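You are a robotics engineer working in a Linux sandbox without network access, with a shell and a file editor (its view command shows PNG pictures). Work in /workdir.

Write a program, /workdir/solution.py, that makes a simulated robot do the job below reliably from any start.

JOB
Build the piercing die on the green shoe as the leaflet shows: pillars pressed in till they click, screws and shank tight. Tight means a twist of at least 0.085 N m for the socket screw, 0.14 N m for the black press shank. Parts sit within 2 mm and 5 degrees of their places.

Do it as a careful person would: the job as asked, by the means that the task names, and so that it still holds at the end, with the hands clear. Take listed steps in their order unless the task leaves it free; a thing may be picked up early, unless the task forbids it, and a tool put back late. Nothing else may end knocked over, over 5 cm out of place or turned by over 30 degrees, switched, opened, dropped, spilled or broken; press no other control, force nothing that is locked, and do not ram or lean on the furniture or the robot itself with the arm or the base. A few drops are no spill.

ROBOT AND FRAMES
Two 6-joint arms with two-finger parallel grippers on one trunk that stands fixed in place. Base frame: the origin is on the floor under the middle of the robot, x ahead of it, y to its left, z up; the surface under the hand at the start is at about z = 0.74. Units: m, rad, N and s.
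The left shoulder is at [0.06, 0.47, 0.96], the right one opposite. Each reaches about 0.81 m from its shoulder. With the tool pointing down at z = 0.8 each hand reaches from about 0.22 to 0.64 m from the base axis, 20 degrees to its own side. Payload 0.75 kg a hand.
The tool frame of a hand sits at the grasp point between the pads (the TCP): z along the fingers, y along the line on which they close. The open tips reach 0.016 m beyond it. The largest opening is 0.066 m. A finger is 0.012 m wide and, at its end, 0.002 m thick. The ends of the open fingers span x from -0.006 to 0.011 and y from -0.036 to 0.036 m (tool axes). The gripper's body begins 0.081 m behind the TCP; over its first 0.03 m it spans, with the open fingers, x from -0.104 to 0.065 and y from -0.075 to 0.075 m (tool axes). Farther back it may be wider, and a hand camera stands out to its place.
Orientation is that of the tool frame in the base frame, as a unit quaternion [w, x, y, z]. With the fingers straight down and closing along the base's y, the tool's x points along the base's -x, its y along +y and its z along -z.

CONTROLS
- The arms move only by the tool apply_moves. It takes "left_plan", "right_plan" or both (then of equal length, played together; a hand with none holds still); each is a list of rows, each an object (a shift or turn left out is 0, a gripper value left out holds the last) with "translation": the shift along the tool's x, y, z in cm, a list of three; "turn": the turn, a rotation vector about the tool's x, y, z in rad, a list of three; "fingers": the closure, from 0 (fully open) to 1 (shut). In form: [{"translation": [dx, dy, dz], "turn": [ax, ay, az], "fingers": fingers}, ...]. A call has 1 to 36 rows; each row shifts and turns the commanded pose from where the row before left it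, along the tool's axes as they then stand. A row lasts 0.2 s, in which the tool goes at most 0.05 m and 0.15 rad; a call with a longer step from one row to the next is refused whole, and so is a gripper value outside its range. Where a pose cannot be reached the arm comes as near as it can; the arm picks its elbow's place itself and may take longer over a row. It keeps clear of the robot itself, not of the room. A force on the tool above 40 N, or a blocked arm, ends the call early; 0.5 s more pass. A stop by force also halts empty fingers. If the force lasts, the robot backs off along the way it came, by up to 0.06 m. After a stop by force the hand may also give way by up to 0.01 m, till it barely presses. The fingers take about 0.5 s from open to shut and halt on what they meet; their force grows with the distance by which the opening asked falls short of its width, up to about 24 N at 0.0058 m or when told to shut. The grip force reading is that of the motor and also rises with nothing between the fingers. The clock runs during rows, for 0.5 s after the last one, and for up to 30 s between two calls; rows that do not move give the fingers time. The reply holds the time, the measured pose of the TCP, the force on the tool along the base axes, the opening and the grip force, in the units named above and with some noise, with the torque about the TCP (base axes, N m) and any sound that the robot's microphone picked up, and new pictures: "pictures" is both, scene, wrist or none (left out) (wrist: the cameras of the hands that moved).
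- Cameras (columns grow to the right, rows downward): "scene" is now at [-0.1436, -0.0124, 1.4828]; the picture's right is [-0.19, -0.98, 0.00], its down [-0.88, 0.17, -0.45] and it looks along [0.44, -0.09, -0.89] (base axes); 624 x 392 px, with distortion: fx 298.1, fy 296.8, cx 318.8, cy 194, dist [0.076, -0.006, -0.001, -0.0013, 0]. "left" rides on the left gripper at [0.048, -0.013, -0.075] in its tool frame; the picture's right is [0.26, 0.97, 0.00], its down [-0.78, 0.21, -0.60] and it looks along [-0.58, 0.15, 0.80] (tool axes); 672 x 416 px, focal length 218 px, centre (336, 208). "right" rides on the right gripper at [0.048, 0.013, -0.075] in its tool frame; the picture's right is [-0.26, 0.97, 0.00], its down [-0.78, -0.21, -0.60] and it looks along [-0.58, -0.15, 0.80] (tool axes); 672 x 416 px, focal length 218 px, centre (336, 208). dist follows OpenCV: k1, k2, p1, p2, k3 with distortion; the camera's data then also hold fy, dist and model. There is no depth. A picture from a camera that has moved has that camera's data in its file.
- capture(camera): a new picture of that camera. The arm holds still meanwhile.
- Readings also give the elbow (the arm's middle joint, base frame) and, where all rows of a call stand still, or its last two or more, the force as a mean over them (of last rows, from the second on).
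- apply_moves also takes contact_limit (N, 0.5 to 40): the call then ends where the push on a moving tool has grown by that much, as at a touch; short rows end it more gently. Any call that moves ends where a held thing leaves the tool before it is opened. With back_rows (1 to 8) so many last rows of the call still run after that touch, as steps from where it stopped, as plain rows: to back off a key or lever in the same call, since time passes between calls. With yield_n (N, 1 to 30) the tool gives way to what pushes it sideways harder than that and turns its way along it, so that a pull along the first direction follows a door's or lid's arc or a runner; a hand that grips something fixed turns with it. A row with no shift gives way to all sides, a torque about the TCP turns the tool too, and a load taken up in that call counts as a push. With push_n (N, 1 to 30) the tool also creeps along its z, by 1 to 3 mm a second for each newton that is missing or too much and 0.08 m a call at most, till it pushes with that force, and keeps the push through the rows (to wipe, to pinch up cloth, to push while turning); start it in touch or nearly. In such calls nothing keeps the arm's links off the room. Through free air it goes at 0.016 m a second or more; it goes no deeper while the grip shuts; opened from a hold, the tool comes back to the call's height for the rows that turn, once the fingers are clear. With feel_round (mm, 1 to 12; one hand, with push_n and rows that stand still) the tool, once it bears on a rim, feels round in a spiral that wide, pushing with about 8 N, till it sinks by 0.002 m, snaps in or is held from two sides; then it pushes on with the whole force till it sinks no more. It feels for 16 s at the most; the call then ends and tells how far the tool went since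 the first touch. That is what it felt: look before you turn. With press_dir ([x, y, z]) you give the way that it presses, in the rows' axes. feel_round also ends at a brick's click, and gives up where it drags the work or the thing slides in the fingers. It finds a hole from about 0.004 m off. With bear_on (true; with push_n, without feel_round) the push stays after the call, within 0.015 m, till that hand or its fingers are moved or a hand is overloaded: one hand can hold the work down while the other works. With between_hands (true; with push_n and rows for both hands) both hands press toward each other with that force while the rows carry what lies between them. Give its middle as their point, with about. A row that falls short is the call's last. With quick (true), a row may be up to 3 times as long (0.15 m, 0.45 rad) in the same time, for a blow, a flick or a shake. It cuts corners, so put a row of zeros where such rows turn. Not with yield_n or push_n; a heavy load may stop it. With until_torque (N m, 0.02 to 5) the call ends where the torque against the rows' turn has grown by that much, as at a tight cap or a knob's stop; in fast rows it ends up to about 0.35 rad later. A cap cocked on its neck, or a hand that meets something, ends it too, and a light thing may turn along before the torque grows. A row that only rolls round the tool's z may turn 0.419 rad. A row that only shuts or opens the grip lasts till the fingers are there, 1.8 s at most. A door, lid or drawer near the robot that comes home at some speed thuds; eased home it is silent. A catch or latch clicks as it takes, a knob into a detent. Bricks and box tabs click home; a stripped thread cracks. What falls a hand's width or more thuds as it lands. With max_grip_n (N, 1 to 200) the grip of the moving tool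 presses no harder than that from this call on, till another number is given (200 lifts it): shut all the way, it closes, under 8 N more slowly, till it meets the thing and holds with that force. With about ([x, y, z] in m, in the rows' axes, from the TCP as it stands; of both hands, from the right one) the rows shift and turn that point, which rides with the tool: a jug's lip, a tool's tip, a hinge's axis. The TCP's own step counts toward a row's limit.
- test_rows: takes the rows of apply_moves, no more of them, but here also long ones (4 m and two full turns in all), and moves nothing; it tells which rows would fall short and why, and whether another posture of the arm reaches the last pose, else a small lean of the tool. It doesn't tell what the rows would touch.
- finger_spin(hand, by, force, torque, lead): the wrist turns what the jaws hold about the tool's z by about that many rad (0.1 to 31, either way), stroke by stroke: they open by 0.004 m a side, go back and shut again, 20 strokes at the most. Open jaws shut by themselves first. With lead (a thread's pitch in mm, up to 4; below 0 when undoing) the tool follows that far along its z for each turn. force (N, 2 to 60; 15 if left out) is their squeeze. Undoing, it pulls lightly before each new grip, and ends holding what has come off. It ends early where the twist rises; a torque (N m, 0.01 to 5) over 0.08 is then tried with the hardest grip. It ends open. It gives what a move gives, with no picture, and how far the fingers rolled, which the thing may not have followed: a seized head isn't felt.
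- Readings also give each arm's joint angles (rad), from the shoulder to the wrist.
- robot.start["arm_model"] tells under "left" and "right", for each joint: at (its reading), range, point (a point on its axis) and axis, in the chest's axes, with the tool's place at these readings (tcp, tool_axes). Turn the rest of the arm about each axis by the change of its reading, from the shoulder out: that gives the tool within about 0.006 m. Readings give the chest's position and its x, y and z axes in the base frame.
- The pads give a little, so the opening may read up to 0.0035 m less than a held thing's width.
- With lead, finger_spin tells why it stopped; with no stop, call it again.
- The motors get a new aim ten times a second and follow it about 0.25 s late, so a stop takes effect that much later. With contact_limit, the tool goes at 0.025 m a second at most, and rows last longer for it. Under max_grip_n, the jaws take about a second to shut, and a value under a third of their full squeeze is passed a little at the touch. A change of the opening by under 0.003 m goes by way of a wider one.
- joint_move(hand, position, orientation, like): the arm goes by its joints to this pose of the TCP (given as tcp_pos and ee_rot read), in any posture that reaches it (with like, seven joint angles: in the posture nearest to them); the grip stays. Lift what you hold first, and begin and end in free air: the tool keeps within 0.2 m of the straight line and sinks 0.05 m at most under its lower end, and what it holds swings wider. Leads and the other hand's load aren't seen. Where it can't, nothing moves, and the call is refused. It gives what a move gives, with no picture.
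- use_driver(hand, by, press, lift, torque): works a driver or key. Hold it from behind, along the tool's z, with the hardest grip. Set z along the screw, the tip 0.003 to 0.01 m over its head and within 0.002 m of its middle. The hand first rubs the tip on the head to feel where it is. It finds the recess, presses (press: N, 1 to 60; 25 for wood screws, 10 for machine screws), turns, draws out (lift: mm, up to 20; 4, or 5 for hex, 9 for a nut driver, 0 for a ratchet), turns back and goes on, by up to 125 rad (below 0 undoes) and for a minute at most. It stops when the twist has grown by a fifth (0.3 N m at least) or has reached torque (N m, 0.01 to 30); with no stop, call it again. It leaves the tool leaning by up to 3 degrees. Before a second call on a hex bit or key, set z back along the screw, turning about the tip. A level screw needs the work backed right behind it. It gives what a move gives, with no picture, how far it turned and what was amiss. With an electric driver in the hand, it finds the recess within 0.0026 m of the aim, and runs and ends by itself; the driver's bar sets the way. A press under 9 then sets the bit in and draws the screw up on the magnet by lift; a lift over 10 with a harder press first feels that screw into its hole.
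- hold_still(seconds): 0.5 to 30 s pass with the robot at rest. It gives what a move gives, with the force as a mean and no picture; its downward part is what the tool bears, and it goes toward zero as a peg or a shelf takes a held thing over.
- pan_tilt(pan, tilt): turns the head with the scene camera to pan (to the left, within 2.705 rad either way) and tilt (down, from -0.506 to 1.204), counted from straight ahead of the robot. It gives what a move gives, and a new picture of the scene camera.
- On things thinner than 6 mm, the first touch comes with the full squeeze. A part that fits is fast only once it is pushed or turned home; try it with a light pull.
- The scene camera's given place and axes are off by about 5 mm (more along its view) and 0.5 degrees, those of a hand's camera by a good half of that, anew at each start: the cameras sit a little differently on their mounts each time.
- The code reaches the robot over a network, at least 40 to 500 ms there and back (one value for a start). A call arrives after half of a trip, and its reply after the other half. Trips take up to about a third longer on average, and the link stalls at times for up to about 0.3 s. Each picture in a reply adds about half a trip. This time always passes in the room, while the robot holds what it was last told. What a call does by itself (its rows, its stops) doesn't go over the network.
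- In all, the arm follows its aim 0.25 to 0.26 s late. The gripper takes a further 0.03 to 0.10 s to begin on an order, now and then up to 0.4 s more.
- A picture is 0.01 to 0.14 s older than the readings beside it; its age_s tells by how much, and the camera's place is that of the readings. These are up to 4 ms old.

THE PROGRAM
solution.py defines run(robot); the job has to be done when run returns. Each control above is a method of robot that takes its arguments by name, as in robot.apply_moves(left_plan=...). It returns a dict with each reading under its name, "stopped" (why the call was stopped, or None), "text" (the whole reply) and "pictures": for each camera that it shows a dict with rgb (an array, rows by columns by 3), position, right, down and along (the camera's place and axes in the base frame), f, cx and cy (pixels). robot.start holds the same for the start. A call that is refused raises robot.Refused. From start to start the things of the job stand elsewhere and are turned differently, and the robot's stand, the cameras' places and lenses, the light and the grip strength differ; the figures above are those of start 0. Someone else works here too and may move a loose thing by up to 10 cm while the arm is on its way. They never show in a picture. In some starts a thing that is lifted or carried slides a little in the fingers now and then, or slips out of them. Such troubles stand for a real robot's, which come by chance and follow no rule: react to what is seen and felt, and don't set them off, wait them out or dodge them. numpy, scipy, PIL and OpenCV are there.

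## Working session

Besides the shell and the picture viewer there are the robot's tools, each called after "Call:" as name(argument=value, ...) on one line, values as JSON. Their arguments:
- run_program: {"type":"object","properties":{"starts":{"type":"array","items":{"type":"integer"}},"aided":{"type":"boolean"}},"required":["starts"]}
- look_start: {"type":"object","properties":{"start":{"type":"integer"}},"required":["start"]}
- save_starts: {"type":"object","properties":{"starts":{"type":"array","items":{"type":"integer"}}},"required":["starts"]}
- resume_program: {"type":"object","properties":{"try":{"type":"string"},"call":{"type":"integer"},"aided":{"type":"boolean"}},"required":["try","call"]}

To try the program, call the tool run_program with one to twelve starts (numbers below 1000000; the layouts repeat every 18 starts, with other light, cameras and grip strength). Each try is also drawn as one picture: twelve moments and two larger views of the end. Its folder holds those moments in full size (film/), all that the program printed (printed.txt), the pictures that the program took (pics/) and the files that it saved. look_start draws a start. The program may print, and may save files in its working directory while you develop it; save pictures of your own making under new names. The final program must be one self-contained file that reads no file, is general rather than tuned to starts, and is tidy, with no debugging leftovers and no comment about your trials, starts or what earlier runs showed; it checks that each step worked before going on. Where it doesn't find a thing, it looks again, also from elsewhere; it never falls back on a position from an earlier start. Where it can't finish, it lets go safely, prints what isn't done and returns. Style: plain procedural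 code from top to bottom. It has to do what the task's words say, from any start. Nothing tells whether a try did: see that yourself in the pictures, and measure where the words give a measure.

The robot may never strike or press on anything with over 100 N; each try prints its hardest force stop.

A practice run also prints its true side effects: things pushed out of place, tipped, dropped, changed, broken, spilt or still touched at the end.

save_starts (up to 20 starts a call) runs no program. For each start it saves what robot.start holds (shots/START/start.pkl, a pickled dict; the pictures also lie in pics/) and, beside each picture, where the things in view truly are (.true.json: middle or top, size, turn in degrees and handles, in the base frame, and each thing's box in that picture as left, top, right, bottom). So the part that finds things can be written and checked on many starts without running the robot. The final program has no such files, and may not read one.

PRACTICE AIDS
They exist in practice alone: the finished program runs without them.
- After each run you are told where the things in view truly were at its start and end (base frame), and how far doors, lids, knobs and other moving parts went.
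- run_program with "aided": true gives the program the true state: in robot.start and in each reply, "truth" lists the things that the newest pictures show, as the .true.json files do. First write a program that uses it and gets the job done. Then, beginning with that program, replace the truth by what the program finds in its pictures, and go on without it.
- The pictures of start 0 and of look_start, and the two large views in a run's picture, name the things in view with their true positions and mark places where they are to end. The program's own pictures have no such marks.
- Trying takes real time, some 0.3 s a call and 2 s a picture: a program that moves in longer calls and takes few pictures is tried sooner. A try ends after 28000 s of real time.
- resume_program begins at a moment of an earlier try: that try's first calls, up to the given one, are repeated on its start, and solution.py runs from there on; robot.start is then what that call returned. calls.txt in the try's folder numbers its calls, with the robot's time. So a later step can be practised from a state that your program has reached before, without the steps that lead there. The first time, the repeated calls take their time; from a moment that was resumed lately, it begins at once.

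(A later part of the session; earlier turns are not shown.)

```bash
cd /workdir; cat src/a_head.py src/b_arm.py src/c_parts.py
```

```text
"""Build the piercing die on the green shoe, in the order of its leaflet."""
import cv2
import numpy as np
from scipy.spatial.transform import Rotation

cv2.setNumThreads(1)
MM = 1e-3
DEG = np.pi / 180
TABLE = 0.74
HANDS = ("left", "right")
SIDE = {"left": 1, "right": -1}

link = {}       # the robot
arms = {}       # per hand: readings, servo lag, calibration and the part it holds
things = {}     # everything found on the table, by name


class Trouble(Exception):
    """A step did not work."""


class Missing(Trouble):
    """A part is not where the map has it."""


# ---------------------------------------------------------------- poses

def pose(position=(0, 0, 0), turn=(0, 0, 0)):
    """A 4x4 pose from a position and a rotation vector."""
    T = np.eye(4)
    T[:3, :3] = cv2.Rodrigues(np.array(turn, float))[0]
    T[:3, 3] = position
    return T


def turn_of(R):
    """The rotation vector of a pose or rotation matrix, exact for small turns."""
    axis = np.array([R[2, 1] - R[1, 2], R[0, 2] - R[2, 0], R[1, 0] - R[0, 1]]) / 2
    sine = np.linalg.norm(axis)
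    return axis * np.arctan2(sine, (np.trace(R[:3, :3]) - 1) / 2) / max(sine, 1e-12)


def twist(T):
    return np.r_[T[:3, 3], turn_of(T)]


def nudge(d):
    return pose(d[:3], d[3:])


def inv(T):
    out = np.eye(4)
    out[:3, :3] = T[:3, :3].T
    out[:3, 3] = -T[:3, :3].T @ T[:3, 3]
    return out


def carry(T, points):
    return np.asarray(points) @ T[:3, :3].T + T[:3, 3]


def about_z(angle, position=(0, 0, 0)):
    c, s = np.cos(angle), np.sin(angle)
    return np.array([[c, -s, 0, position[0]], [s, c, 0, position[1]], [0, 0, 1, position[2]], [0, 0, 0, 1.0]])


def about_y(angle, position=(0, 0, 0)):
    c, s = np.cos(angle), np.sin(angle)
    return np.array([[c, 0, s, position[0]], [0, 1, 0, position[1]], [-s, 0, c, position[2]], [0, 0, 0, 1.0]])


def raised(T, height):
    return about_z(0, (0, 0, height)) @ T


def heading(T):
    return np.arctan2(T[1, 0], T[0, 0])


def tool_pose(position, yaw, lean):
    """Fingers down, leaning toward the direction yaw; with a lean above 0 the camera is underneath."""
    return about_z(yaw, position) @ about_y(np.pi - lean)


# ---------------------------------------------------------------- the arms

SHOULDER = {hand: np.array([0.06, 0.47 * SIDE[hand], 0.96]) for hand in HANDS}
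UPPER_ARM = np.array([0.05955, 0, 0.3])
FOREARM, HAND_LENGTH = 0.3, 0.1997
REACH = 0.589
JOINT_LOW = np.array([-2.9, -1.7, 0.1, -2.2, 0.25, -2.9])
JOINT_HIGH = np.array([2.9, 1.15, 3.0, 2.2, 2.1, 2.9])
PACE = np.array([0.075, 0.05, 0.06, 0.13, 0.13, 0.14])
OPEN = 0.066


def forward(hand, q):
    """The tool's pose at joint angles q, and its Jacobian."""
    s = -SIDE[hand]
    base = about_z(s * q[0], SHOULDER[hand])
    upper = base @ about_y(q[1])
    fore = upper @ about_y(q[2], UPPER_ARM)
    roll = fore @ about_z(s * q[3], (0, 0, FOREARM))
    bend = roll @ about_y(q[4])
    tool = bend @ about_z(s * q[5], (0, 0, HAND_LENGTH))
    axes = np.array([s * base[:3, 2], upper[:3, 1], fore[:3, 1], s * roll[:3, 2], bend[:3, 1], s * tool[:3, 2]])
    levers = tool[:3, 3] - np.array([link[:3, 3] for link in (base, upper, fore, roll, bend, tool)])
    return tool, np.vstack([np.cross(axes, levers).T, axes.T])


def wrist_of(hand, T):
    return T[:3, 3] - HAND_LENGTH * T[:3, 2] - SHOULDER[hand]


def inverse(hand, T):
    """The joint readings at which the tool truly is at T, or as near as the arm reaches."""
    s, wrist = -SIDE[hand], wrist_of(hand, T)
    upper, kink = np.linalg.norm(UPPER_ARM), np.arctan2(UPPER_ARM[0], UPPER_ARM[2])
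    far = min(np.linalg.norm(wrist), REACH + 0.004)
    elbow = np.arccos(np.clip((far ** 2 - upper ** 2 - FOREARM ** 2) / (2 * upper * FOREARM), -1, 1))
    swing = np.arctan2(wrist[1], wrist[0])
    lift = (np.arctan2(np.hypot(*wrist[:2]), wrist[2]) - kink
            - np.arctan2(FOREARM * np.sin(elbow), upper + FOREARM * np.cos(elbow)))
    M = (about_z(swing) @ about_y(lift + elbow + kink))[:3, :3].T @ T[:3, :3]
    return np.array([s * swing, lift, elbow + kink, s * np.arctan2(M[1, 2], M[0, 2]),
                     np.arccos(np.clip(M[2, 2], -1, 1)), s * np.arctan2(M[2, 1], -M[2, 0])]) - arms[hand]["offset"]


def strain(hand, T):
    """How awkward a pose is for an arm; infinite where it cannot take it."""
    far = np.linalg.norm(wrist_of(hand, T))
    if far > REACH:
        return np.inf
    q = inverse(hand, T)
    if (q < JOINT_LOW).any() or (q > JOINT_HIGH).any():
        return np.inf
    return (max(0, far - 0.55) / 0.03) ** 2 + (max(0, 0.7 - q[4]) / 0.25) ** 2 + 0.3 * q[3] ** 2 + 0.1 * q[5] ** 2


def tool_now(hand):
    return forward(hand, arms[hand]["q"] + arms[hand]["offset"])[0]


def take_readings(reply):
    """Keep a reply's readings; the fine TCP reading sharpens the coarse joint angles."""
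    for hand in HANDS:
        q = np.delete(reply[hand + "_joint angles"], 2)
        T, J = forward(hand, q)
        J = J[:3]
        q += J.T @ np.linalg.solve(J @ J.T + 0.004 * np.eye(3), reply[hand + "_tcp_pos"] - T[:3, 3])
        arms[hand].update(q=q, opening=reply[hand + "_opening"])
        if arms[hand]["held"]:
            things[arms[hand]["held"]]["T"] = tool_now(hand) @ arms[hand]["grip"]


def friction_band(hand, q):
    """Middle and half width of the band by which each joint trails its command."""
    T = forward(hand, q)[0]
    weight = 2.3 * np.sin(q[1] + 0.2) + 11.4 * np.hypot(*wrist_of(hand, T)[:2])
    held = arms[hand]["held"]
    load = things[held]["mass"] * 9.81 * np.hypot(*(T[:2, 3] - SHOULDER[hand][:2])) if held else 0.0
    middle = np.array([0, -3.6 * weight - 5.2 * load, -3.0 - 2.3 * load, 0, -1.0, 0])
    half = np.array([2.8, 9.5 + 1.5 * weight + 2.0 * load, 7.0, 2.8, 3.8, 3.2])
    return middle * 1e-3, half * 1e-3


def rows_between(A, B):
    step = twist(inv(A) @ B)
    if abs(step[:5]).max() < 1e-6 and abs(step[5]) < 0.419:
        return [{"turn": [0, 0, float(step[5])]}]
    count = int(max(np.linalg.norm(step[:3]) / 0.048, np.linalg.norm(step[3:]) / 0.145)) + 1
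    shifts = [pose(turn=-step[3:] * k / count)[:3, :3] @ step[:3] * 100 / count for k in range(count)]
    return [{"translation": shift.tolist(), "turn": (step[3:] / count).tolist()} for shift in shifts]


def commands_for(hand, path, relax, rub):
    """Joint commands that lead each joint by its friction band, so that the readings follow the path."""
    arm = arms[hand]
    middle, half = friction_band(hand, arm["q"])
    lead = np.clip((arm["lag"] - middle) / half, -1, 1)
    last, run, commands = arm["q"].copy(), np.zeros(6), []
    for q in path:
        step = np.where(abs(q - last) > 0.0006, q - last, 0)
        run = np.where(step * run < 0, step, run + step)
        lead = np.where(step != 0, np.sign(step), lead)
        last += step
        middle, half = friction_band(hand, q)
        commands.append(q + middle + lead * half + np.sign(step) * rub * np.array([0, 0, 0, 8, 5, 10]) * 1e-3)
    if relax:
        commands += [commands[-1], path[-1] + middle]
    return commands, run, middle + (not relax) * lead * half


def follow(paths, relax=False, touching=False, rub=0.0, fingers=None, **options):
    """Move one or both arms along paths of joint readings. Returns the last reply."""
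    plans, ends = {}, {}
    for hand, path in paths.items():
        commands, run, lag = commands_for(hand, path, relax, rub)
        poses = [forward(hand, q)[0] for q in [arms[hand]["q"] + arms[hand]["lag"]] + commands]
        plans[hand] = [row for A, B in zip(poses, poses[1:]) for row in rows_between(A, B)]
        ends[hand] = commands[-1], run, lag
        if fingers is not None:
            plans[hand].insert(0, {"fingers": float(np.clip(1 - fingers / OPEN, 0, 1))})
    count = max(len(plan) for plan in plans.values())
    before = {hand: arms[hand]["q"] + arms[hand]["lag"] for hand in HANDS}
    for first in range(0, count, 36):
        rows = {hand + "_plan": (plan + [{}] * count)[first:min(first + 36, count)] for hand, plan in plans.items()}
        reply = link["robot"].apply_moves(**rows, **options)
        reply["cut"] = bool(reply["stopped"]) or "out of reach" in reply["text"]
        if reply["cut"]:
            break
    take_readings(reply)
    for hand, arm in arms.items():
        if arm["held"] and ("snap" in reply["text"] or "click" in reply["text"]):
            things[arm["held"]]["clicked"] = True
        if hand not in paths:
            arm["lag"] = before[hand] - arm["q"]
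        elif "commanded pose is now" in reply["text"]:
            arm["lag"] = np.zeros(6)
        elif reply["cut"]:
            arm["lag"] = friction_band(hand, arm["q"])[0]
        else:
            command, run, lag = ends[hand]
            arm["lag"] = command - arm["q"]
            if not touching:
                arm["lag"] += np.clip(abs(run) / 0.05, 0, 0.8) * np.clip(lag - arm["lag"], -0.015, 0.015)
    for arm in arms.values():
        if arm["held"] and arm["opening"] < 0.003:
            name, arm["held"] = arm["held"], None
            raise Missing(name + " slipped out of the fingers")
    return reply


def paced(postures, pace=1.0):
    """Rows along a line of postures that start and end gently, so that no joint falls behind the others."""
    way = np.r_[0, np.cumsum((abs(np.diff(postures, axis=0)) / PACE).max(1) + 1e-9)] / pace
    count = max(1, int(np.ceil(way[-1] + 3 if way[-1] > 4 else 4 * np.sqrt(way[-1]) - 1)))
    steps = np.minimum(np.minimum(np.arange(count) + 1, count - np.arange(count)), 4)
    at = np.cumsum(steps) / steps.sum() * way[-1]
    return list(np.transpose([np.interp(at, way, joint) for joint in np.transpose(postures)]))


def straight(hand, A, B, pace=1.0):
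    """Joint readings along the straight line from tool pose A to tool pose B."""
    d = twist(inv(A) @ B)
    return paced([inverse(hand, A @ nudge(d * share)) for share in np.linspace(0, 1, 9)], pace)


def move(hand, T, pace=0.6, **options):
    return follow({hand: straight(hand, tool_now(hand), T, pace)}, **options)


def reset_command(hand, T):
    """Go to T by the joints. Afterwards the arm's command is known exactly."""
    q = inverse(hand, T)
    q += friction_band(hand, q)[0]
    command = forward(hand, q)[0]
    x, y, z, w = Rotation.from_matrix(command[:3, :3]).as_quat()
    take_readings(link["robot"].joint_move(hand=hand, position=command[:3, 3].tolist(), orientation=[w, x, y, z],
                                           like=np.insert(q, 2, 0).tolist()))
    arms[hand]["lag"] = q - arms[hand]["q"]


# ---------------------------------------------------------------- the parts

def slab(size, colour, holes=(), mass=0.0):
    """A flat thing: its size and holes (x, y, radius) in mm; the origin is under its middle."""
    size = np.array(size) * MM
    corners = np.array([(x, y, z) for x in (-0.5, 0.5) for y in (-0.5, 0.5) for z in (0, 1)]) * size
    return dict(size=size, holes=np.reshape(holes, (-1, 3)) * MM, hull=corners, colour=colour, mass=mass)


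def turned(sections, colour, mass=0.0, tip=0.0):
    """A round thing: its sections (radius, from, to) in mm above its foot; lying, its head end is tip degrees up."""
    sections = np.array(sections) * MM
    radius, length = sections[:, 0].max(), sections[:, 2].max()
    hull = [(r * np.cos(a), r * np.sin(a), z) for r, *ends in sections for z in ends for a in np.arange(8) * np.pi / 4]
    return dict(sections=sections, size=np.array([2 * radius, 2 * radius, length]), hull=np.array(hull),
                colour=colour, mass=mass, tip=tip * DEG)


def drilled(places, radius):
    return [(x, y, radius) for x, y in places]


PILLAR_HOLES = [(-83, 0), (83, 0)]
PUNCH_HOLES = [(-49.5, 0), (-16.5, 0), (16.5, 0), (49.5, 0)]
SCREW_HOLES = [(-57, 21), (57, -21)]
DOWELS = [(-57, -21), (57, 21)]
KINDS = {
    "shoe": slab((208, 96, 22), "green", drilled(PILLAR_HOLES, 8) + drilled(SCREW_HOLES, 2.9)),
    "die plate": slab((132, 56, 11), "steel", drilled(SCREW_HOLES + DOWELS, 3.2) + drilled(PUNCH_HOLES, 2.7), 0.6),
    "stripper": slab((132, 56, 10), "steel", drilled(SCREW_HOLES + DOWELS, 3.2) + drilled(PUNCH_HOLES, 2.9), 0.55),
    "punch plate": slab((198, 42, 10), "steel", drilled(PILLAR_HOLES, 8.45) + drilled(PUNCH_HOLES, 4.45), 0.5),
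    "blue plate": slab((198, 42, 10), "blue", drilled(PILLAR_HOLES, 8.4) + [(0, 0, 6)], 0.5),
    "screw": turned([(3, 0, 28), (5, 28, 34)], "dark", 0.01, 4),
    "pillar": turned([(8, 0, 105), (12, 16.5, 20.5), (6.3, 105, 110)], "steel", 0.17, -2.6),
    "spring": turned([(13, 0, 46)], "red", 0.04),
    "punch": turned([(2.5, 0, 20), (4, 20, 49), (6.5, 49, 54)], "steel", 0.02, 4.7),
    "shank": turned([(6, 0, 9.5), (12.5, 9.5, 49.5)], "dark", 0.14),
    "dowel": turned([(3, 0, 22)], "steel"),
    "rack": slab((250, 34, 40), "wood"),
    "short rest": slab((92, 160, 20), "wood"),
    "long rest": slab((148, 160, 20), "wood"),
    "block": slab((150, 36, 26), "wood", [(-55, 0, 3.3), (-15, 0, 3.3), (40, 0, 6.3)]),
    "post": slab((33, 33, 60), "wood"),
    "key": turned([(3, 0, 22), (7, 22, 34)], "dark"),
    "handle": slab((62, 25, 26), "orange"),
    "leaflet": slab((430, 20, 300), "white"),
    "base": slab((360, 1400, 105), None),
}


def kind_of(name):
    return name.rstrip(" 1234")


def add_thing(name, T):
    things[name] = dict(KINDS[kind_of(name)], T=T)


def seat_at(x, y, z):
    return pose(np.array([x, y, z]) * MM)


def join_die(name, seat):
    """From now on this thing moves with the shoe."""
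    things[name].update(seat=seat, T=things["shoe"]["T"] @ seat)


def die():
    """The shoe and all that sits on it, as one thing."""
    return dict(T=things["shoe"]["T"], members=[thing for thing in things.values() if "seat" in thing])


def move_die(T):
    level = about_z(heading(T), (*T[:2, 3], TABLE))
    for thing in die()["members"]:
        thing["T"] = level @ thing["seat"]


def centre_of(thing):
    return carry(thing["T"], (0, 0, thing["size"][2] / 2))


def lying(thing, middle, yaw):
    """The pose of a round thing that lies on the table with its head toward yaw."""
    T = about_z(yaw, (*middle, 0)) @ about_y(np.pi / 2 - thing["tip"]) @ pose((0, 0, -thing["size"][2] / 2))
    return raised(T, TABLE - carry(T, thing["hull"])[:, 2].min())


def distance(thing, points):
    """About how far points are from a thing's surface; below 0 inside it."""
    p = carry(inv(thing["T"]), points)
    if "sections" not in thing:
        return (abs(p - thing["size"] * [0, 0, 0.5]) - thing["size"] / 2).max(-1)
    out, z = np.hypot(p[..., 0], p[..., 1]), p[..., 2]
    return np.min([np.maximum(out - radius, np.maximum(low - z, z - high)) for radius, low, high in thing["sections"]], 0)
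```

```bash
cd /workdir; cat src/d_see.py
```

```text
# ---------------------------------------------------------------- seeing

CAMERA = {"left": pose((0.048, -0.013, -0.075), np.array([-31.13, -23.96, 72.4]) * DEG),
          "right": pose((0.048, 0.013, -0.075), np.array([-25.67, -33.38, 100.8]) * DEG)}
FINGER = np.array([(-5, 0, 16), (3, 8, 14), (8, 0, 16), (11, 33, -26), (8, 4, -23), (-30, 7, -53), (20, 14, -42),
                   (7, 42, -19), (6, 9, -41), (25, 31, -44), (29, 10, -70), (22, 25, -71), (-28, 31, -72)]) * MM
random = np.random.default_rng(0)


def camera_of(view):
    arm = arms[view["hand"]]
    return forward(view["hand"], view["q"] + arm["offset"])[0] @ arm["mount"]


def project(view, points):
    """Pixels of points given in the camera's frame."""
    return points[..., :2] / np.maximum(points[..., 2:], 1e-3) * view["f"] + view["centre"]


def free_pixels(view, margin=2):
    """Where the picture is not covered by the hand's own fingers."""
    free = np.ones(view["rgb"].shape[:2], np.uint8)
    for side in (-1, 1):
        finger = (FINGER + [0, view["opening"] / 2, 0]) * [1, side, 1]
        corners = project(view, carry(inv(arms[view["hand"]]["mount"]), finger)).clip(-3000, 3000)
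        for piece in (corners[:6], corners[4:]):
            cv2.fillConvexPoly(free, cv2.convexHull(piece.round().astype(np.int32)), 0)
    free[370:] = 0
    return cv2.erode(free, np.ones((2 * margin + 1,) * 2, np.uint8))


def ground_points(view, pixels, height):
    """Where the rays through pixels meet a level plane."""
    T = camera_of(view)
    rays = np.c_[(pixels - view["centre"]) / view["f"], np.ones(len(pixels))] @ T[:3, :3].T
    return T[:2, 3] + rays[:, :2] * (height - T[2, 3]) / np.minimum(rays[:, 2:], -1e-3)


def colour_map(view, colour):
    """How much each pixel has a colour (0 to 1), judged against the table in the same picture."""
    light = np.log(cv2.GaussianBlur(view["rgb"], (0, 0), 0.7).astype(np.float32) + 6)
    rows, columns = np.nonzero(free_pixels(view)[::8, ::8])
    x, y = ground_points(view, np.c_[columns, rows] * 8.0, TABLE).T
    table = light[::8, ::8][rows, columns][(x > 0.2) & (x < 0.7) & (abs(y) < 0.48)]
    table = table[(abs(table[:, 0] - table[:, 1]) < 0.25) & (table[:, 1] - table[:, 2] > 0.08)]
    if len(table) > 50:
        view["table"] = np.median(table, axis=0)
    red, green, blue = cv2.split(light - view["table"].astype(np.float32))
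    warm, cool = red - green, blue - green

    def above(value, limit, width):
        return np.clip((value - limit) / width + 0.5, 0, 1)

    if colour == "green":
        return above(-warm, 0.3, 0.2) * above(-cool, -0.42, 0.1)
    if colour == "blue":
        return above(cool, 0.55, 0.2)
    if colour == "red":
        return above(warm, 0.55, 0.2) * above(cool, -0.05, 0.15)
    if colour == "orange":
        return above(warm, 0.45, 0.2) * above(-cool, 0.2, 0.15)
    if colour == "wood":
        return above(warm, 0.13, 0.1) * above(-warm, -0.5, 0.1)
    if colour == "white":
        return above(green, 0.2, 0.15) * above(cool, 0.08, 0.08)
    if colour == "dark":
        return above(-green, 0.25, 0.3) * above(cool, 0.08, 0.1) * above(-abs(warm), -0.22, 0.1)
    if colour == "table":
        return above(-abs(cool), -0.1, 0.06) * above(-abs(warm), -0.11, 0.06)
    return above(cool, 0.11, 0.1) * above(-abs(warm), -0.17, 0.08)


def hides(thing, points, eye):
    """Which points a thing hides from the eye; both are given in the thing's frame."""
    rays = eye - points
    rays[abs(rays) < 1e-9] = 1e-9
    start = 1.2 * MM / np.linalg.norm(rays, axis=1)
    if "sections" not in thing:
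        high = thing["size"] * [0.5, 0.5, 1] - 0.05 * MM
        a, b = (np.r_[-high[:2], 0.05 * MM] - points) / rays, (high - points) / rays
        return np.maximum(np.minimum(a, b).max(1), start) < np.minimum(np.maximum(a, b).min(1), 1)
    nearest = -(points[:, :2] * rays[:, :2]).sum(1) / (rays[:, :2] ** 2).sum(1)
    hidden = np.zeros(len(points), bool)
    for radius, low, high in thing["sections"]:
        a, b = (low - points[:, 2]) / rays[:, 2], (high - points[:, 2]) / rays[:, 2]
        first, last = np.maximum(np.minimum(a, b), start), np.minimum(np.maximum(a, b), 1)
        spot = points[:, :2] + np.clip(nearest, first, last)[:, None] * rays[:, :2]
        hidden |= (first < last) & (np.hypot(*spot.T) < radius - 0.05 * MM)
    return hidden


def outline(thing, eye, spacing):
    """Points on the edges that a thing shows to the eye, with the edges' directions."""
    def line(a, b):
        length = np.linalg.norm(np.subtract(b, a))
        count = int(length / spacing) + 1
        along = np.subtract(b, a) / length
        return a + np.outer((np.arange(count) + 0.5) * length / count, along), np.tile(along, (count, 1))

    def ring(x, y, z, radius):
        count = max(10, int(8 * radius / spacing))
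        angle = np.arange(count) * 2 * np.pi / count
        c, s = np.cos(angle), np.sin(angle)
        return np.c_[x + radius * c, y + radius * s, z + 0 * c], np.c_[-s, c, 0 * c]

    members = thing.get("members", [dict(thing, seat=np.eye(4))])
    if "members" in thing:
        edges = []
        for member in members:
            points, directions = outline(member, carry(inv(member["seat"]), eye), spacing)
            edges.append((carry(member["seat"], points), directions @ member["seat"][:3, :3].T))
    elif "sections" in thing:
        edges = []
        for radius, low, high in thing["sections"]:
            edges += [ring(0, 0, z, radius) for z in (low, high)]
            spread = np.arccos(min(1, radius / (np.hypot(*eye[:2]) + 1e-9)))
            for angle in np.arctan2(eye[1], eye[0]) + np.array([-spread, spread]):
                x, y = radius * np.cos(angle), radius * np.sin(angle)
                edges.append(line((x, y, low), (x, y, high)))
    else:
        x, y, top = thing["size"] * [0.5, 0.5, 1]
        corners = [(-x, -y), (x, -y), (x, y), (-x, y)]
        edges = [line((*corners[k - 1], z), (*corners[k], z)) for k in range(4) for z in (0, top)]
        edges += [ring(hx, hy, top, radius) for hx, hy, radius in thing["holes"]]
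    points, directions = np.vstack([e[0] for e in edges]), np.vstack([e[1] for e in edges])
    for member in members:
        back = inv(member["seat"])
        shown = ~hides(member, carry(back, points), carry(back, eye))
        points, directions = points[shown], directions[shown]
    return points, directions


def visible_edges(view, thing, T, free):
    """A thing's edge pixels if it stood at T (camera frame), their normals, and how they shift with its pose."""
    eye = inv(T)[:3, 3]
    points, directions = outline(thing, eye, 3 * np.linalg.norm(eye) / view["f"])
    seen = carry(T, points)
    pixels = project(view, seen)
    keep = (seen[:, 2] > 0.02) & (pixels > 3).all(1) & (pixels < np.array(free.shape[::-1]) - 4).all(1)
    keep[keep] = free[tuple(pixels[keep, ::-1].round().astype(int).T)] > 0
    camera = camera_of(view)
    for other in things.values():
        if keep.any() and not any(other is member for member in thing.get("members", [thing])):
            back = inv(other["T"]) @ camera
            keep[keep] = ~hides(other, carry(back, seen[keep]), back[:3, 3])
    points, directions, seen, pixels = points[keep], directions[keep], seen[keep], pixels[keep]
    shift = np.zeros((len(points), 2, 3))
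    shift[:, 0, 0] = shift[:, 1, 1] = 1
    shift[:, :, 2] = -seen[:, :2] / seen[:, 2:]
    shift = (shift * view["f"] / seen[:, 2:, None]) @ T[:3, :3]
    along = np.einsum("nij,nj->ni", shift, directions)
    normals = along[:, ::-1] * [1, -1] / (np.linalg.norm(along, axis=1, keepdims=True) + 1e-9)
    return pixels, normals, np.concatenate([shift, np.cross(points[:, None], shift)], axis=2)


def gradients(view):
    smooth = cv2.GaussianBlur(np.sqrt(view["rgb"].astype(np.float32) / 255 + 0.02), (0, 0), 0.7)
    return cv2.Sobel(smooth, cv2.CV_32F, 1, 0) / 8, cv2.Sobel(smooth, cv2.CV_32F, 0, 1) / 8


def search_edges(slopes, free, pixels, normals, shift, spread):
    """The pose step, within its likely spread, that lays the most edge points on edges running their way."""
    steps = random.multivariate_normal(np.zeros(6), 1.5 * spread, 1200, method="eigh")
    flat = shift.reshape(-1, 6).T
    margin = abs(steps[:100] @ flat).max() + 8
    low = np.maximum(pixels.min(0) - margin, 0).astype(int)
    window = np.s_[low[1]:int(pixels[:, 1].max() + margin), low[0]:int(pixels[:, 0].max() + margin)]
    gx, gy = slopes[0][window], slopes[1][window]
    xx, yy, xy = ((a * b) @ np.ones(3, np.float32) for a, b in ((gx, gx), (gy, gy), (gx, gy)))
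    maps = []
    for angle in np.arange(8) * np.pi / 8:
        c, s = float(np.cos(angle)), float(np.sin(angle))
        across = c * c * xx + s * s * yy + 2 * c * s * xy
        maps.append(across / (4 * (xx + yy) - 3 * across + 0.012 ** 2) * free[window])
    facing = np.round(np.arctan2(normals[:, 1], normals[:, 0]) * 8 / np.pi).astype(int) % 8
    stiffness, sway = np.linalg.inv(spread), flat @ flat.T / len(pixels)
    for blur, scatters in ((7, (4, 2.5)), (3, (2, 1.2)), (1, (0.8, 0.5))):
        if blur > margin - 6:
            continue
        disc = cv2.getStructuringElement(cv2.MORPH_ELLIPSE, (blur, blur))
        wide = np.array([cv2.GaussianBlur(cv2.dilate(m, disc), (0, 0), 0.3 + 0.35 * blur) for m in maps])
        for scatter in scatters:
            at = np.rint(pixels - low + (steps @ flat).reshape(len(steps), -1, 2)).astype(np.int32)
            score = wide[facing, at[..., 1].clip(0, wide.shape[1] - 1), at[..., 0].clip(0, wide.shape[2] - 1)].mean(1)
            best = steps[np.argsort(0.004 * ((steps @ stiffness) * steps).sum(1) - score)[:25]]
            near = np.linalg.inv(stiffness + 4 * sway / scatter ** 2)
            steps = np.vstack([best, np.repeat(best, 16, 0) + random.multivariate_normal(np.zeros(6), near, 400, method="eigh")])
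    return steps[0]


def nearest_edges(slopes, pixels, normals, reach):
    """How far along its normal each point is from an edge, and how strong that edge is."""
    offsets = np.arange(-reach, reach + 0.01, 0.5)
    profile = 0
    for aside in (-1, 0, 1):
        at = (pixels + aside * normals[:, ::-1] * [-1, 1])[:, None] + offsets[:, None] * normals[:, None]
        for axis in (0, 1):
            profile = profile + cv2.remap(slopes[axis], at.astype(np.float32), None, cv2.INTER_CUBIC) * normals[:, None, axis:axis + 1]
    profile = np.linalg.norm(profile, axis=2) / 3
    middle = profile[:, 1:-1]
    peaks = (middle >= profile[:, :-2]) * (middle > profile[:, 2:]) * np.sqrt(middle) * np.exp(-1.4 * (offsets[1:-1] / reach) ** 2)
    index, rows = peaks.argmax(1) + 1, np.arange(len(pixels))
    before, peak, after = (profile[rows, index + k] for k in (-1, 0, 1))
    fine = np.clip(0.25 * (before - after) / np.minimum(before - 2 * peak + after, -1e-9), -0.5, 0.5)
    return offsets[index] + fine, peak * (peaks.max(1) > 0)


def fit(view, thing, spread, guess=None):
    """Lay a thing's edges on a picture. spread is the covariance of its pose, in its own frame.

    Returns its pose, the share of its edges that were found, their number and the information gained."""
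    camera, free = camera_of(view), free_pixels(view)
    guess = thing["T"] if guess is None else guess
    start, step = inv(camera) @ guess, np.zeros(6)
    nothing = dict(T=guess, score=0.0, count=0)
    pixels, normals, shift = visible_edges(view, thing, start, free)
    if len(pixels) < 12:
        return nothing
    slopes, stiffness = gradients(view), np.linalg.inv(spread)
    if np.einsum("nij,jk,nik->n", shift, spread, shift).mean() > 1.2 ** 2:
        thin = slice(None, None, len(pixels) // 200 + 1)
        step = search_edges(slopes, free, pixels[thin], normals[thin], shift[thin], spread)
    for reach, scale in ((4, 1.5), (3, 1.0), (2.5, 0.6), (2.5, 0.5)):
        pixels, normals, shift = visible_edges(view, thing, start @ nudge(step), free)
        if len(pixels) < 12:
            return nothing
        offsets, strength = nearest_edges(slopes, pixels, normals, reach)
        A, change = np.einsum("ni,nij->nj", normals, shift), np.zeros(6)
        for _ in range(4):
            weight = strength ** 2 / (strength ** 2 + 0.012 ** 2) / (1 + ((offsets - A @ change) / scale) ** 2) ** 2
            information = A.T @ (weight[:, None] * A)
            change = np.linalg.solve(information + stiffness, A.T @ (weight * offsets) - stiffness @ step)
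        step = twist(nudge(step) @ nudge(change))
    found = strength ** 2 / (strength ** 2 + 0.008 ** 2) / (1 + (offsets - A @ change) ** 4)
    return dict(T=guess @ nudge(step), score=found.mean(), count=len(pixels), information=information)


def spread_of(shift, height, tilt, yaw, T=np.eye(4)):
    """A pose covariance in the frame T, from deviations on the table in mm and degrees."""
    R = np.kron(np.eye(2), T[:3, :3])
    return R.T @ np.diag(np.array([shift * MM, shift * MM, height * MM, tilt * DEG, tilt * DEG, yaw * DEG]) ** 2) @ R


def locate(views, thing, T, spread, count=3):
    """Fit a thing in the views that show most of it. Returns its pose and the share of its edges found."""
    shown = [len(visible_edges(view, thing, inv(camera_of(view)) @ T, free_pixels(view))[0]) for view in views]
    scores = []
    for index in np.argsort(shown)[::-1][:count]:
        result = fit(views[index], thing, spread, T)
        if result["count"]:
            scores.append(result["score"])
        if result["score"] > 0.45:
            T = result["T"]
            spread = np.linalg.inv(np.linalg.inv(spread) + 0.3 * result["information"]) + spread_of(0.5, 0.3, 0.1, 0.1)
    return T, np.mean(scores) if scores else 0.0
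```

```bash
cd /workdir; cat src/e_map.py
```

```text
# ---------------------------------------------------------------- calibration and the map of the table

CELL, CORNER, CELLS = 0.0025, np.array([0.15, -0.65]), (280, 520)
LEAFLET_LEAN = 25 * DEG
PLATES = ("die plate", "stripper", "punch plate", "blue plate")
SMALL_PARTS = (["spring 1", "spring 2"], ["shank"], ["screw 1", "screw 2"])
RACK = {"pillar 1": (-100, 23.5), "pillar 2": (-45, 23.5),
        "punch 1": (0, 10), "punch 2": (36, 10), "punch 3": (72, 10), "punch 4": (108, 10)}
table_top = {}


def calibrate(sightings):
    """Find the joints' offsets, the cameras' seats and the slabs' places that best explain the sightings."""
    names = sorted({name for _, name, _, _ in sightings})
    prior = np.array([1.0, 0.5, 0.5, 2.5, 2.5, 3.0] * np.array(DEG)).tolist() + [3 * MM] * 3 + [0.3 * DEG] * 3
    for round_ in range(8):
        H = np.diag(np.r_[np.tile(prior, 2) ** -2.0, np.ones(3 * len(names))])
        state = [np.r_[arms[hand]["offset"], twist(inv(CAMERA[hand]) @ arms[hand]["mount"])] for hand in HANDS]
        g = -H @ np.r_[np.concatenate(state), np.zeros(3 * len(names))]
        for view, name, seen, information in sightings:
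            hand, T = view["hand"], things[name]["T"]
            tool, J = forward(hand, view["q"] + arms[hand]["offset"])
            camera = tool @ arms[hand]["mount"]
            A = np.zeros((6, len(g)))
            first = 12 * HANDS.index(hand)
            for column, origin, motion in ((first, tool, J), (first + 6, camera, np.kron(np.eye(2), camera[:3, :3]))):
                slide = motion[:3] + np.cross(motion[3:].T, T[:3, 3] - origin[:3, 3]).T
                A[:, column:column + 6] = -np.vstack([T[:3, :3].T @ slide, T[:3, :3].T @ motion[3:]])
            A[[0, 1, 5], 24 + 3 * names.index(name) + np.arange(3)] = 1
            error = twist(inv(T) @ camera @ seen)
            W = np.linalg.inv(np.linalg.inv(information + np.eye(6)) + spread_of(0.25, 0.25, 0.08, 0.08))
            if round_ > 2:
                W /= 1 + error @ W @ error / 12
            H += A.T @ W @ A
            g += A.T @ W @ error
        step = np.linalg.solve(H, g)
        for hand, d in zip(HANDS, step[:24].reshape(2, 12)):
            arms[hand]["offset"] = arms[hand]["offset"] + d[:6]
            arms[hand]["mount"] = arms[hand]["mount"] @ nudge(d[6:])
        for name, (x, y, yaw) in zip(names, step[24:].reshape(-1, 3)):
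            things[name]["T"] = things[name]["T"] @ about_z(yaw, (x, y, 0))
    return np.linalg.inv(H)


def sighting(view, name, spread, guess=None):
    result = fit(view, things[name], spread, guess)
    if result["score"] > 0.55 and result["count"] > 40:
        return [(view, name, inv(camera_of(view)) @ result["T"], result["information"])]
    return []


def shoe_guess(view):
    """The shoe's pose from its green patch, where a picture shows the whole of it."""
    green = (colour_map(view, "green") > 0.5).astype(np.uint8) * free_pixels(view, 12)
    contours = cv2.findContours(green, cv2.RETR_EXTERNAL, cv2.CHAIN_APPROX_NONE)[0]
    for contour in sorted(contours, key=cv2.contourArea, reverse=True)[:2]:
        rim = ground_points(view, contour[:, 0].astype(float), TABLE + 0.016)
        middle, (length, width), angle = cv2.minAreaRect(rim.astype(np.float32))
        if width > length:
            length, width, angle = width, length, angle + 90
        if 0.19 < length < 0.25 and 0.085 < width < 0.13:
            return about_z((angle % 180 - 180) * DEG, (*middle, TABLE))
    return None


def open_pixels(view, colour):
    """Where the picture shows neither the fingers nor anything that has been found."""
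    free, back = free_pixels(view), inv(camera_of(view))
    for name, thing in things.items():
        if name == "leaflet" and colour != "steel":
            continue
        corners = carry(back @ thing["T"], thing["hull"])
        behind = corners[:, 2] < 0.01
        a, b = corners[~behind][:, None], corners[behind][None]
        cuts = a + (b - a) * (a[..., 2:] - 0.01) / (a[..., 2:] - b[..., 2:])
        corners = np.vstack([corners[~behind], cuts.reshape(-1, 3)])
        if len(corners):
            hull = cv2.convexHull(project(view, corners).round().astype(np.int32))
            cv2.fillConvexPoly(free, hull, 0)
            cv2.polylines(free, [hull], True, 0, 3)
    return free


def sifted(views, colour):
    """The views with two more layers: where they show this colour, and where they show anything not yet found."""
    masks = [open_pixels(view, colour) * np.uint8(255) for view in views]
    return [dict(view, layers=cv2.merge([(colour_map(view, colour) * mask).astype(np.uint8), mask]))
            for view, mask in zip(views, masks)]


def ground_map(views, heights):
    """How much each cell of the table has the sifted colour at these heights, as a mean over the views that see it."""
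    x, y = np.meshgrid(np.arange(CELLS[0], dtype=np.float32), np.arange(CELLS[1], dtype=np.float32))
    total, weights = np.zeros_like(x), np.full_like(x, 500.0)
    for view in views:
        lens = np.array([[view["f"], 0, view["centre"][0]], [0, view["f"], view["centre"][1]], [0, 0, 1]])
        for height in heights:
            H = lens @ inv(camera_of(view))[:3] @ [[CELL, 0, CORNER[0]], [0, CELL, CORNER[1]], [0, 0, height], [0, 0, 1]]
            found, seen = cv2.split(cv2.warpPerspective(view["layers"], H, CELLS, flags=cv2.INTER_LINEAR | cv2.WARP_INVERSE_MAP))
            depth = float(H[2, 0]) * x + float(H[2, 1]) * y + float(H[2, 2])
            weight = (depth > 0.04) / (depth ** 2 + 0.15 ** 2) / len(heights)
            total += weight * found
            weights += weight * seen
    return total / weights


def cover(views, thing, T):
    """By how many pixels a round thing at T covers more of the sifted colour than of anything else."""
    total = 0
    for view in views:
        corners, shape = carry(inv(camera_of(view)) @ T, thing["hull"]), np.zeros(view["rgb"].shape[:2], np.uint8)
        if corners[:, 2].min() > 0.04:
            for section in project(view, corners).reshape(-1, 16, 2):
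                cv2.fillConvexPoly(shape, cv2.convexHull((section * 8).astype(np.int32)), 1, shift=3)
            total += view["layers"][shape > 0].sum(0) @ [1, -0.5] / 255
    return total


def patches(layer, length, width, row=(0,)):
    """Where on the table a patch of this size, or a row of them, stands out of a ground map: middles and directions."""
    span = length + np.ptp(row)
    cells = int(np.hypot(span, width) / 2 / CELL) + 6
    x, y = np.meshgrid(*[np.arange(-cells, cells + 1) * CELL] * 2)
    best, direction = np.zeros_like(layer), np.zeros_like(layer)
    for yaw in np.linspace(-np.pi, 0, 1 if span == width else int(min(45, 300 * span + 6)), endpoint=False):
        c, s = np.cos(yaw), np.sin(yaw)
        along = np.min([abs(c * x + s * y - at) for at in row], 0)
        beyond = np.maximum(along - length / 2, abs(c * y - s * x) - width / 2)
        inside, ring = beyond < 0, (beyond > 0.002) & (beyond < 0.01)
        contrast = cv2.filter2D(layer, -1, inside / inside.sum() - ring / ring.sum())
        direction[contrast > best] = yaw
        best = np.maximum(best, contrast)
    found, least = [], 0.12
    while len(found) < 6:
        _, contrast, _, (column, row) = cv2.minMaxLoc(best)
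        if contrast < least:
            break
        middle = CORNER + CELL * np.array([column, row])
        if on_table(middle, 0.01):
            found.append((middle, float(direction[row, column])))
            least = max(least, 0.55 * contrast)
        cv2.circle(best, (column, row), int(max(span / 2, 0.018) / CELL), 0, -1)
    return found


def on_table(point, margin=0.0):
    """Whether a point lies on the table, and not behind the leaflet."""
    along, behind, _ = carry(inv(things["leaflet"]["T"]), (*point[:2], TABLE))
    inside = cv2.pointPolygonTest(table_top["rim"], (float(point[0]), float(point[1])), True)
    return inside > margin and (behind < -margin or abs(along) > 0.21)


def candidates(views, kind, way, floor):
    """Poses in which the pictures show a kind of thing "upright", "lying" or "upside down", with their scores."""
    thing = KINDS[kind]
    length, width, height = thing["size"]

    def located(T, yaw, count=3):
        return locate(views, thing, T, spread_of(2 + 15 * length, 0.7, 0.3, yaw, T), count)

    if "sections" not in thing:
        return [located(about_z(yaw, (*middle, floor)), 2.5)
                for middle, yaw in patches(ground_map(views, [floor + height]), length, width)]
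    if way == "lying":
        return [max((located(raised(lying(thing, middle, yaw + turn), floor - TABLE), 6, 6) for turn in (0, np.pi)),
                    key=lambda entry: cover(views, thing, entry[0]))
                for middle, yaw in patches(ground_map(views, [floor + width / 2]), height, 0.7 * width)]
    layer = ground_map(views, floor + height * np.array([0.35, 0.65, 0.9]))
    flip = about_y(np.pi, (0, 0, height)) if way == "upside down" else np.eye(4)
    return [located(pose((*middle, floor)) @ flip, 0.01) for middle, _ in patches(layer, 0.7 * width, 0.7 * width)]


def find(views, names, floor=TABLE):
    """Put those of the named things, all of one shape, on the map that are not on it yet."""
    kind, found = kind_of(names[0]), []
    missing = [name for name in names if name not in things]
    views = sifted(views, KINDS[kind]["colour"])
    for way, enough in (("upright", 0.62), ("lying", 0.62), ("upside down", 0.54)):
        if missing and (way == "upright" or "sections" in KINDS[kind]):
            found = sorted(found + candidates(views, kind, way, floor), key=lambda entry: -entry[1])
        for T, score in found:
            middle = centre_of(dict(KINDS[kind], T=T))
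            if missing and score > enough and all(distance(other, middle) > 0.003 for other in things.values()):
                add_thing(missing.pop(0), T)
    if missing:
        raise Trouble("not seen: " + ", ".join(missing))


def brightness(views, T):
    """How bright the top of a plate is against the table."""
    values = []
    for view in views:
        spot = carry(inv(camera_of(view)) @ T, (0, 0.014, 0.01))
        column, row = project(view, spot).round().astype(int)
        if 0 <= row < view["rgb"].shape[0] and 0 <= column < view["rgb"].shape[1] and free_pixels(view)[row, column]:
            values.append(np.log(view["rgb"][row, column, 1] + 6.0) - view["table"][1])
    return np.median(values)


def leaflet_pose(views):
    """The leaflet leans back from the long near edge of the white patch behind the shoe."""
    white = (ground_map(sifted(views, "white"), [TABLE + 0.002]) > 0.6).astype(np.uint8)
    shoe = np.round((things["shoe"]["T"][:2, 3] - CORNER) / CELL).astype(int)
    behind = np.zeros_like(white)
    behind[max(shoe[1] - 130, 0):shoe[1] + 130, shoe[0] + 30:] = 1
    contours = cv2.findContours(cv2.morphologyEx(white * behind, cv2.MORPH_OPEN, np.ones((9, 3))),
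                                cv2.RETR_EXTERNAL, cv2.CHAIN_APPROX_NONE)[0]
    rim = [contour for contour in contours if len(contour) > 40]
    if not rim:
        raise Trouble("the leaflet was not seen")
    rim = CORNER + CELL * cv2.approxPolyDP(cv2.convexHull(np.vstack(rim)), 2, True)[:, 0]
    a, b = min(zip(rim, np.roll(rim, 1, 0)), key=lambda edge: -(edge[0] - edge[1])[1] ** 2 + (edge[0] + edge[1])[0] / 2)
    yaw = np.arctan((a - b)[0] / (b - a)[1]) - np.pi / 2
    return about_z(yaw, (*(a + b) / 2, TABLE)) @ pose(turn=(-LEAFLET_LEAN, 0, 0)) @ pose((0, 0.008, 0))


def calibrate_on(views, names, spread):
    sightings = [entry for view in views for name in names for entry in sighting(view, name, spread)]
    calibrate(sightings)
    move_die(things["shoe"]["T"])


def map_shoe(views):
    """Find the shoe and get a first calibration from it."""
    sightings = []
    for view in views:
        guess = shoe_guess(view)
        if guess is not None:
            add_thing("shoe", guess)
            sightings += sighting(view, "shoe", spread_of(6, 8, 3, 2))
    if len({view["hand"] for view, *_ in sightings}) < 2 or len(sightings) < 5:
        raise Trouble("the shoe was not seen")
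    calibrate(sightings)
    join_die("shoe", np.eye(4))
    for number, (x, y) in enumerate(DOWELS, 1):
        add_thing(f"dowel {number}", np.eye(4))
        join_die(f"dowel {number}", seat_at(x, y, 22))
    calibrate_on(views, ["shoe"], spread_of(2, 2, 0.7, 0.7))


def map_table(views):
    add_thing("leaflet", leaflet_pose(views))
    bare = cv2.morphologyEx((ground_map(sifted(views, "table"), [TABLE]) > 0.6).astype(np.uint8), cv2.MORPH_OPEN, np.ones((7, 7)))
    rim = max(cv2.findContours(bare, cv2.RETR_EXTERNAL, cv2.CHAIN_APPROX_NONE)[0], key=cv2.contourArea)
    rim = CORNER + CELL * cv2.convexHull(rim)
    rim[..., 0] = np.minimum(rim[..., 0], things["leaflet"]["T"][0, 3] + 0.08)
    table_top["rim"] = rim.astype(np.float32)


def map_plates(views):
    """Find the four plates on their rests and finish the calibration with them."""
    for names in (["blue plate"], ["punch plate"], ["die plate", "stripper"]):
        find(views, names, TABLE + 0.02)
    poses = sorted((things[name]["T"] for name in ("stripper", "die plate")), key=lambda T: brightness(views, T))
    things["stripper"]["T"], things["die plate"]["T"] = poses
    for name in PLATES:
        things[name]["T"] = about_z(heading(things[name]["T"]), (*things[name]["T"][:2, 3], TABLE + 0.02))
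    for spread in (spread_of(3, 2, 0.7, 1), spread_of(1, 1, 0.4, 0.4)):
        calibrate_on(views, ("shoe",) + PLATES, spread)
    for rest, pair in (("short rest", PLATES[:2]), ("long rest", PLATES[2:])):
        A, B = (things[name]["T"] for name in pair)
        add_thing(rest, about_z(heading(A), (*(A + B)[:2, 3] / 2, TABLE)))


def map_rack(views):
    """Find the rack, with its pillars and punches, by the row of the punches' heads."""
    seats = {"rack": np.eye(4)} | {name: seat_at(along, 0, height) for name, (along, height) in RACK.items()}
    rack = dict(members=[dict(KINDS[kind_of(name)], seat=seat) for name, seat in seats.items()])
    heads = ground_map(sifted(views, "steel"), [TABLE + 0.063])
    for middle, yaw in patches(heads, 0.011, 0.011, (-0.054, -0.018, 0.018, 0.054)):
        guesses = [about_z(yaw + turn, (*middle, TABLE)) @ seat_at(-54, 0, 0) for turn in (0, np.pi)]
        T, score = max((locate(views, rack, T, spread_of(3, 0.5, 0.2, 2)) for T in guesses), key=lambda entry: entry[1])
        if score > 0.54:
            for name, seat in seats.items():
                add_thing(name, about_z(heading(T), (*T[:2, 3], TABLE)) @ seat)
            return
    raise Trouble("the rack was not seen")


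def map_block(views):
    """Find the hex key by its handle, and the block that runs from its foot."""
    handles = patches(ground_map(sifted(views, "orange"), [TABLE + 0.114]), 0.06, 0.02)
    if not handles:
        raise Trouble("the hex key was not seen")
    bare = ground_map(sifted(views, "table"), [TABLE + 0.02])
    spots = [[(x, y, 0) for x in np.linspace(-0.07, 0.06, 27) for y in (-aside, aside)] for aside in (0.008, 0.03)]

    def contrast(T):
        cells = np.clip((carry(T, spots)[..., :2] - CORNER) / CELL + 0.5, 0, np.array(CELLS) - 1).astype(int)
        inside, beside = bare[cells[..., 1], cells[..., 0]]
        return beside.mean() - inside.mean()

    middle, yaw = handles[0]
    T = max((about_z(way, (*middle, TABLE)) @ seat_at(-107, 0, 0) for way in np.arange(0, 2 * np.pi, 0.03)), key=contrast)
    add_thing("block", locate(views, KINDS["block"], T, spread_of(4, 0.5, 0.2, 3))[0])
    add_thing("post", things["block"]["T"] @ seat_at(107, 0, 0))
    add_thing("key", things["post"]["T"] @ seat_at(0, 0, 60))
    add_thing("handle", about_z(yaw, carry(things["post"]["T"], (0, 0, 0.094))))


def map_small_parts(views):
    for names in SMALL_PARTS:
        find(views, names)
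```

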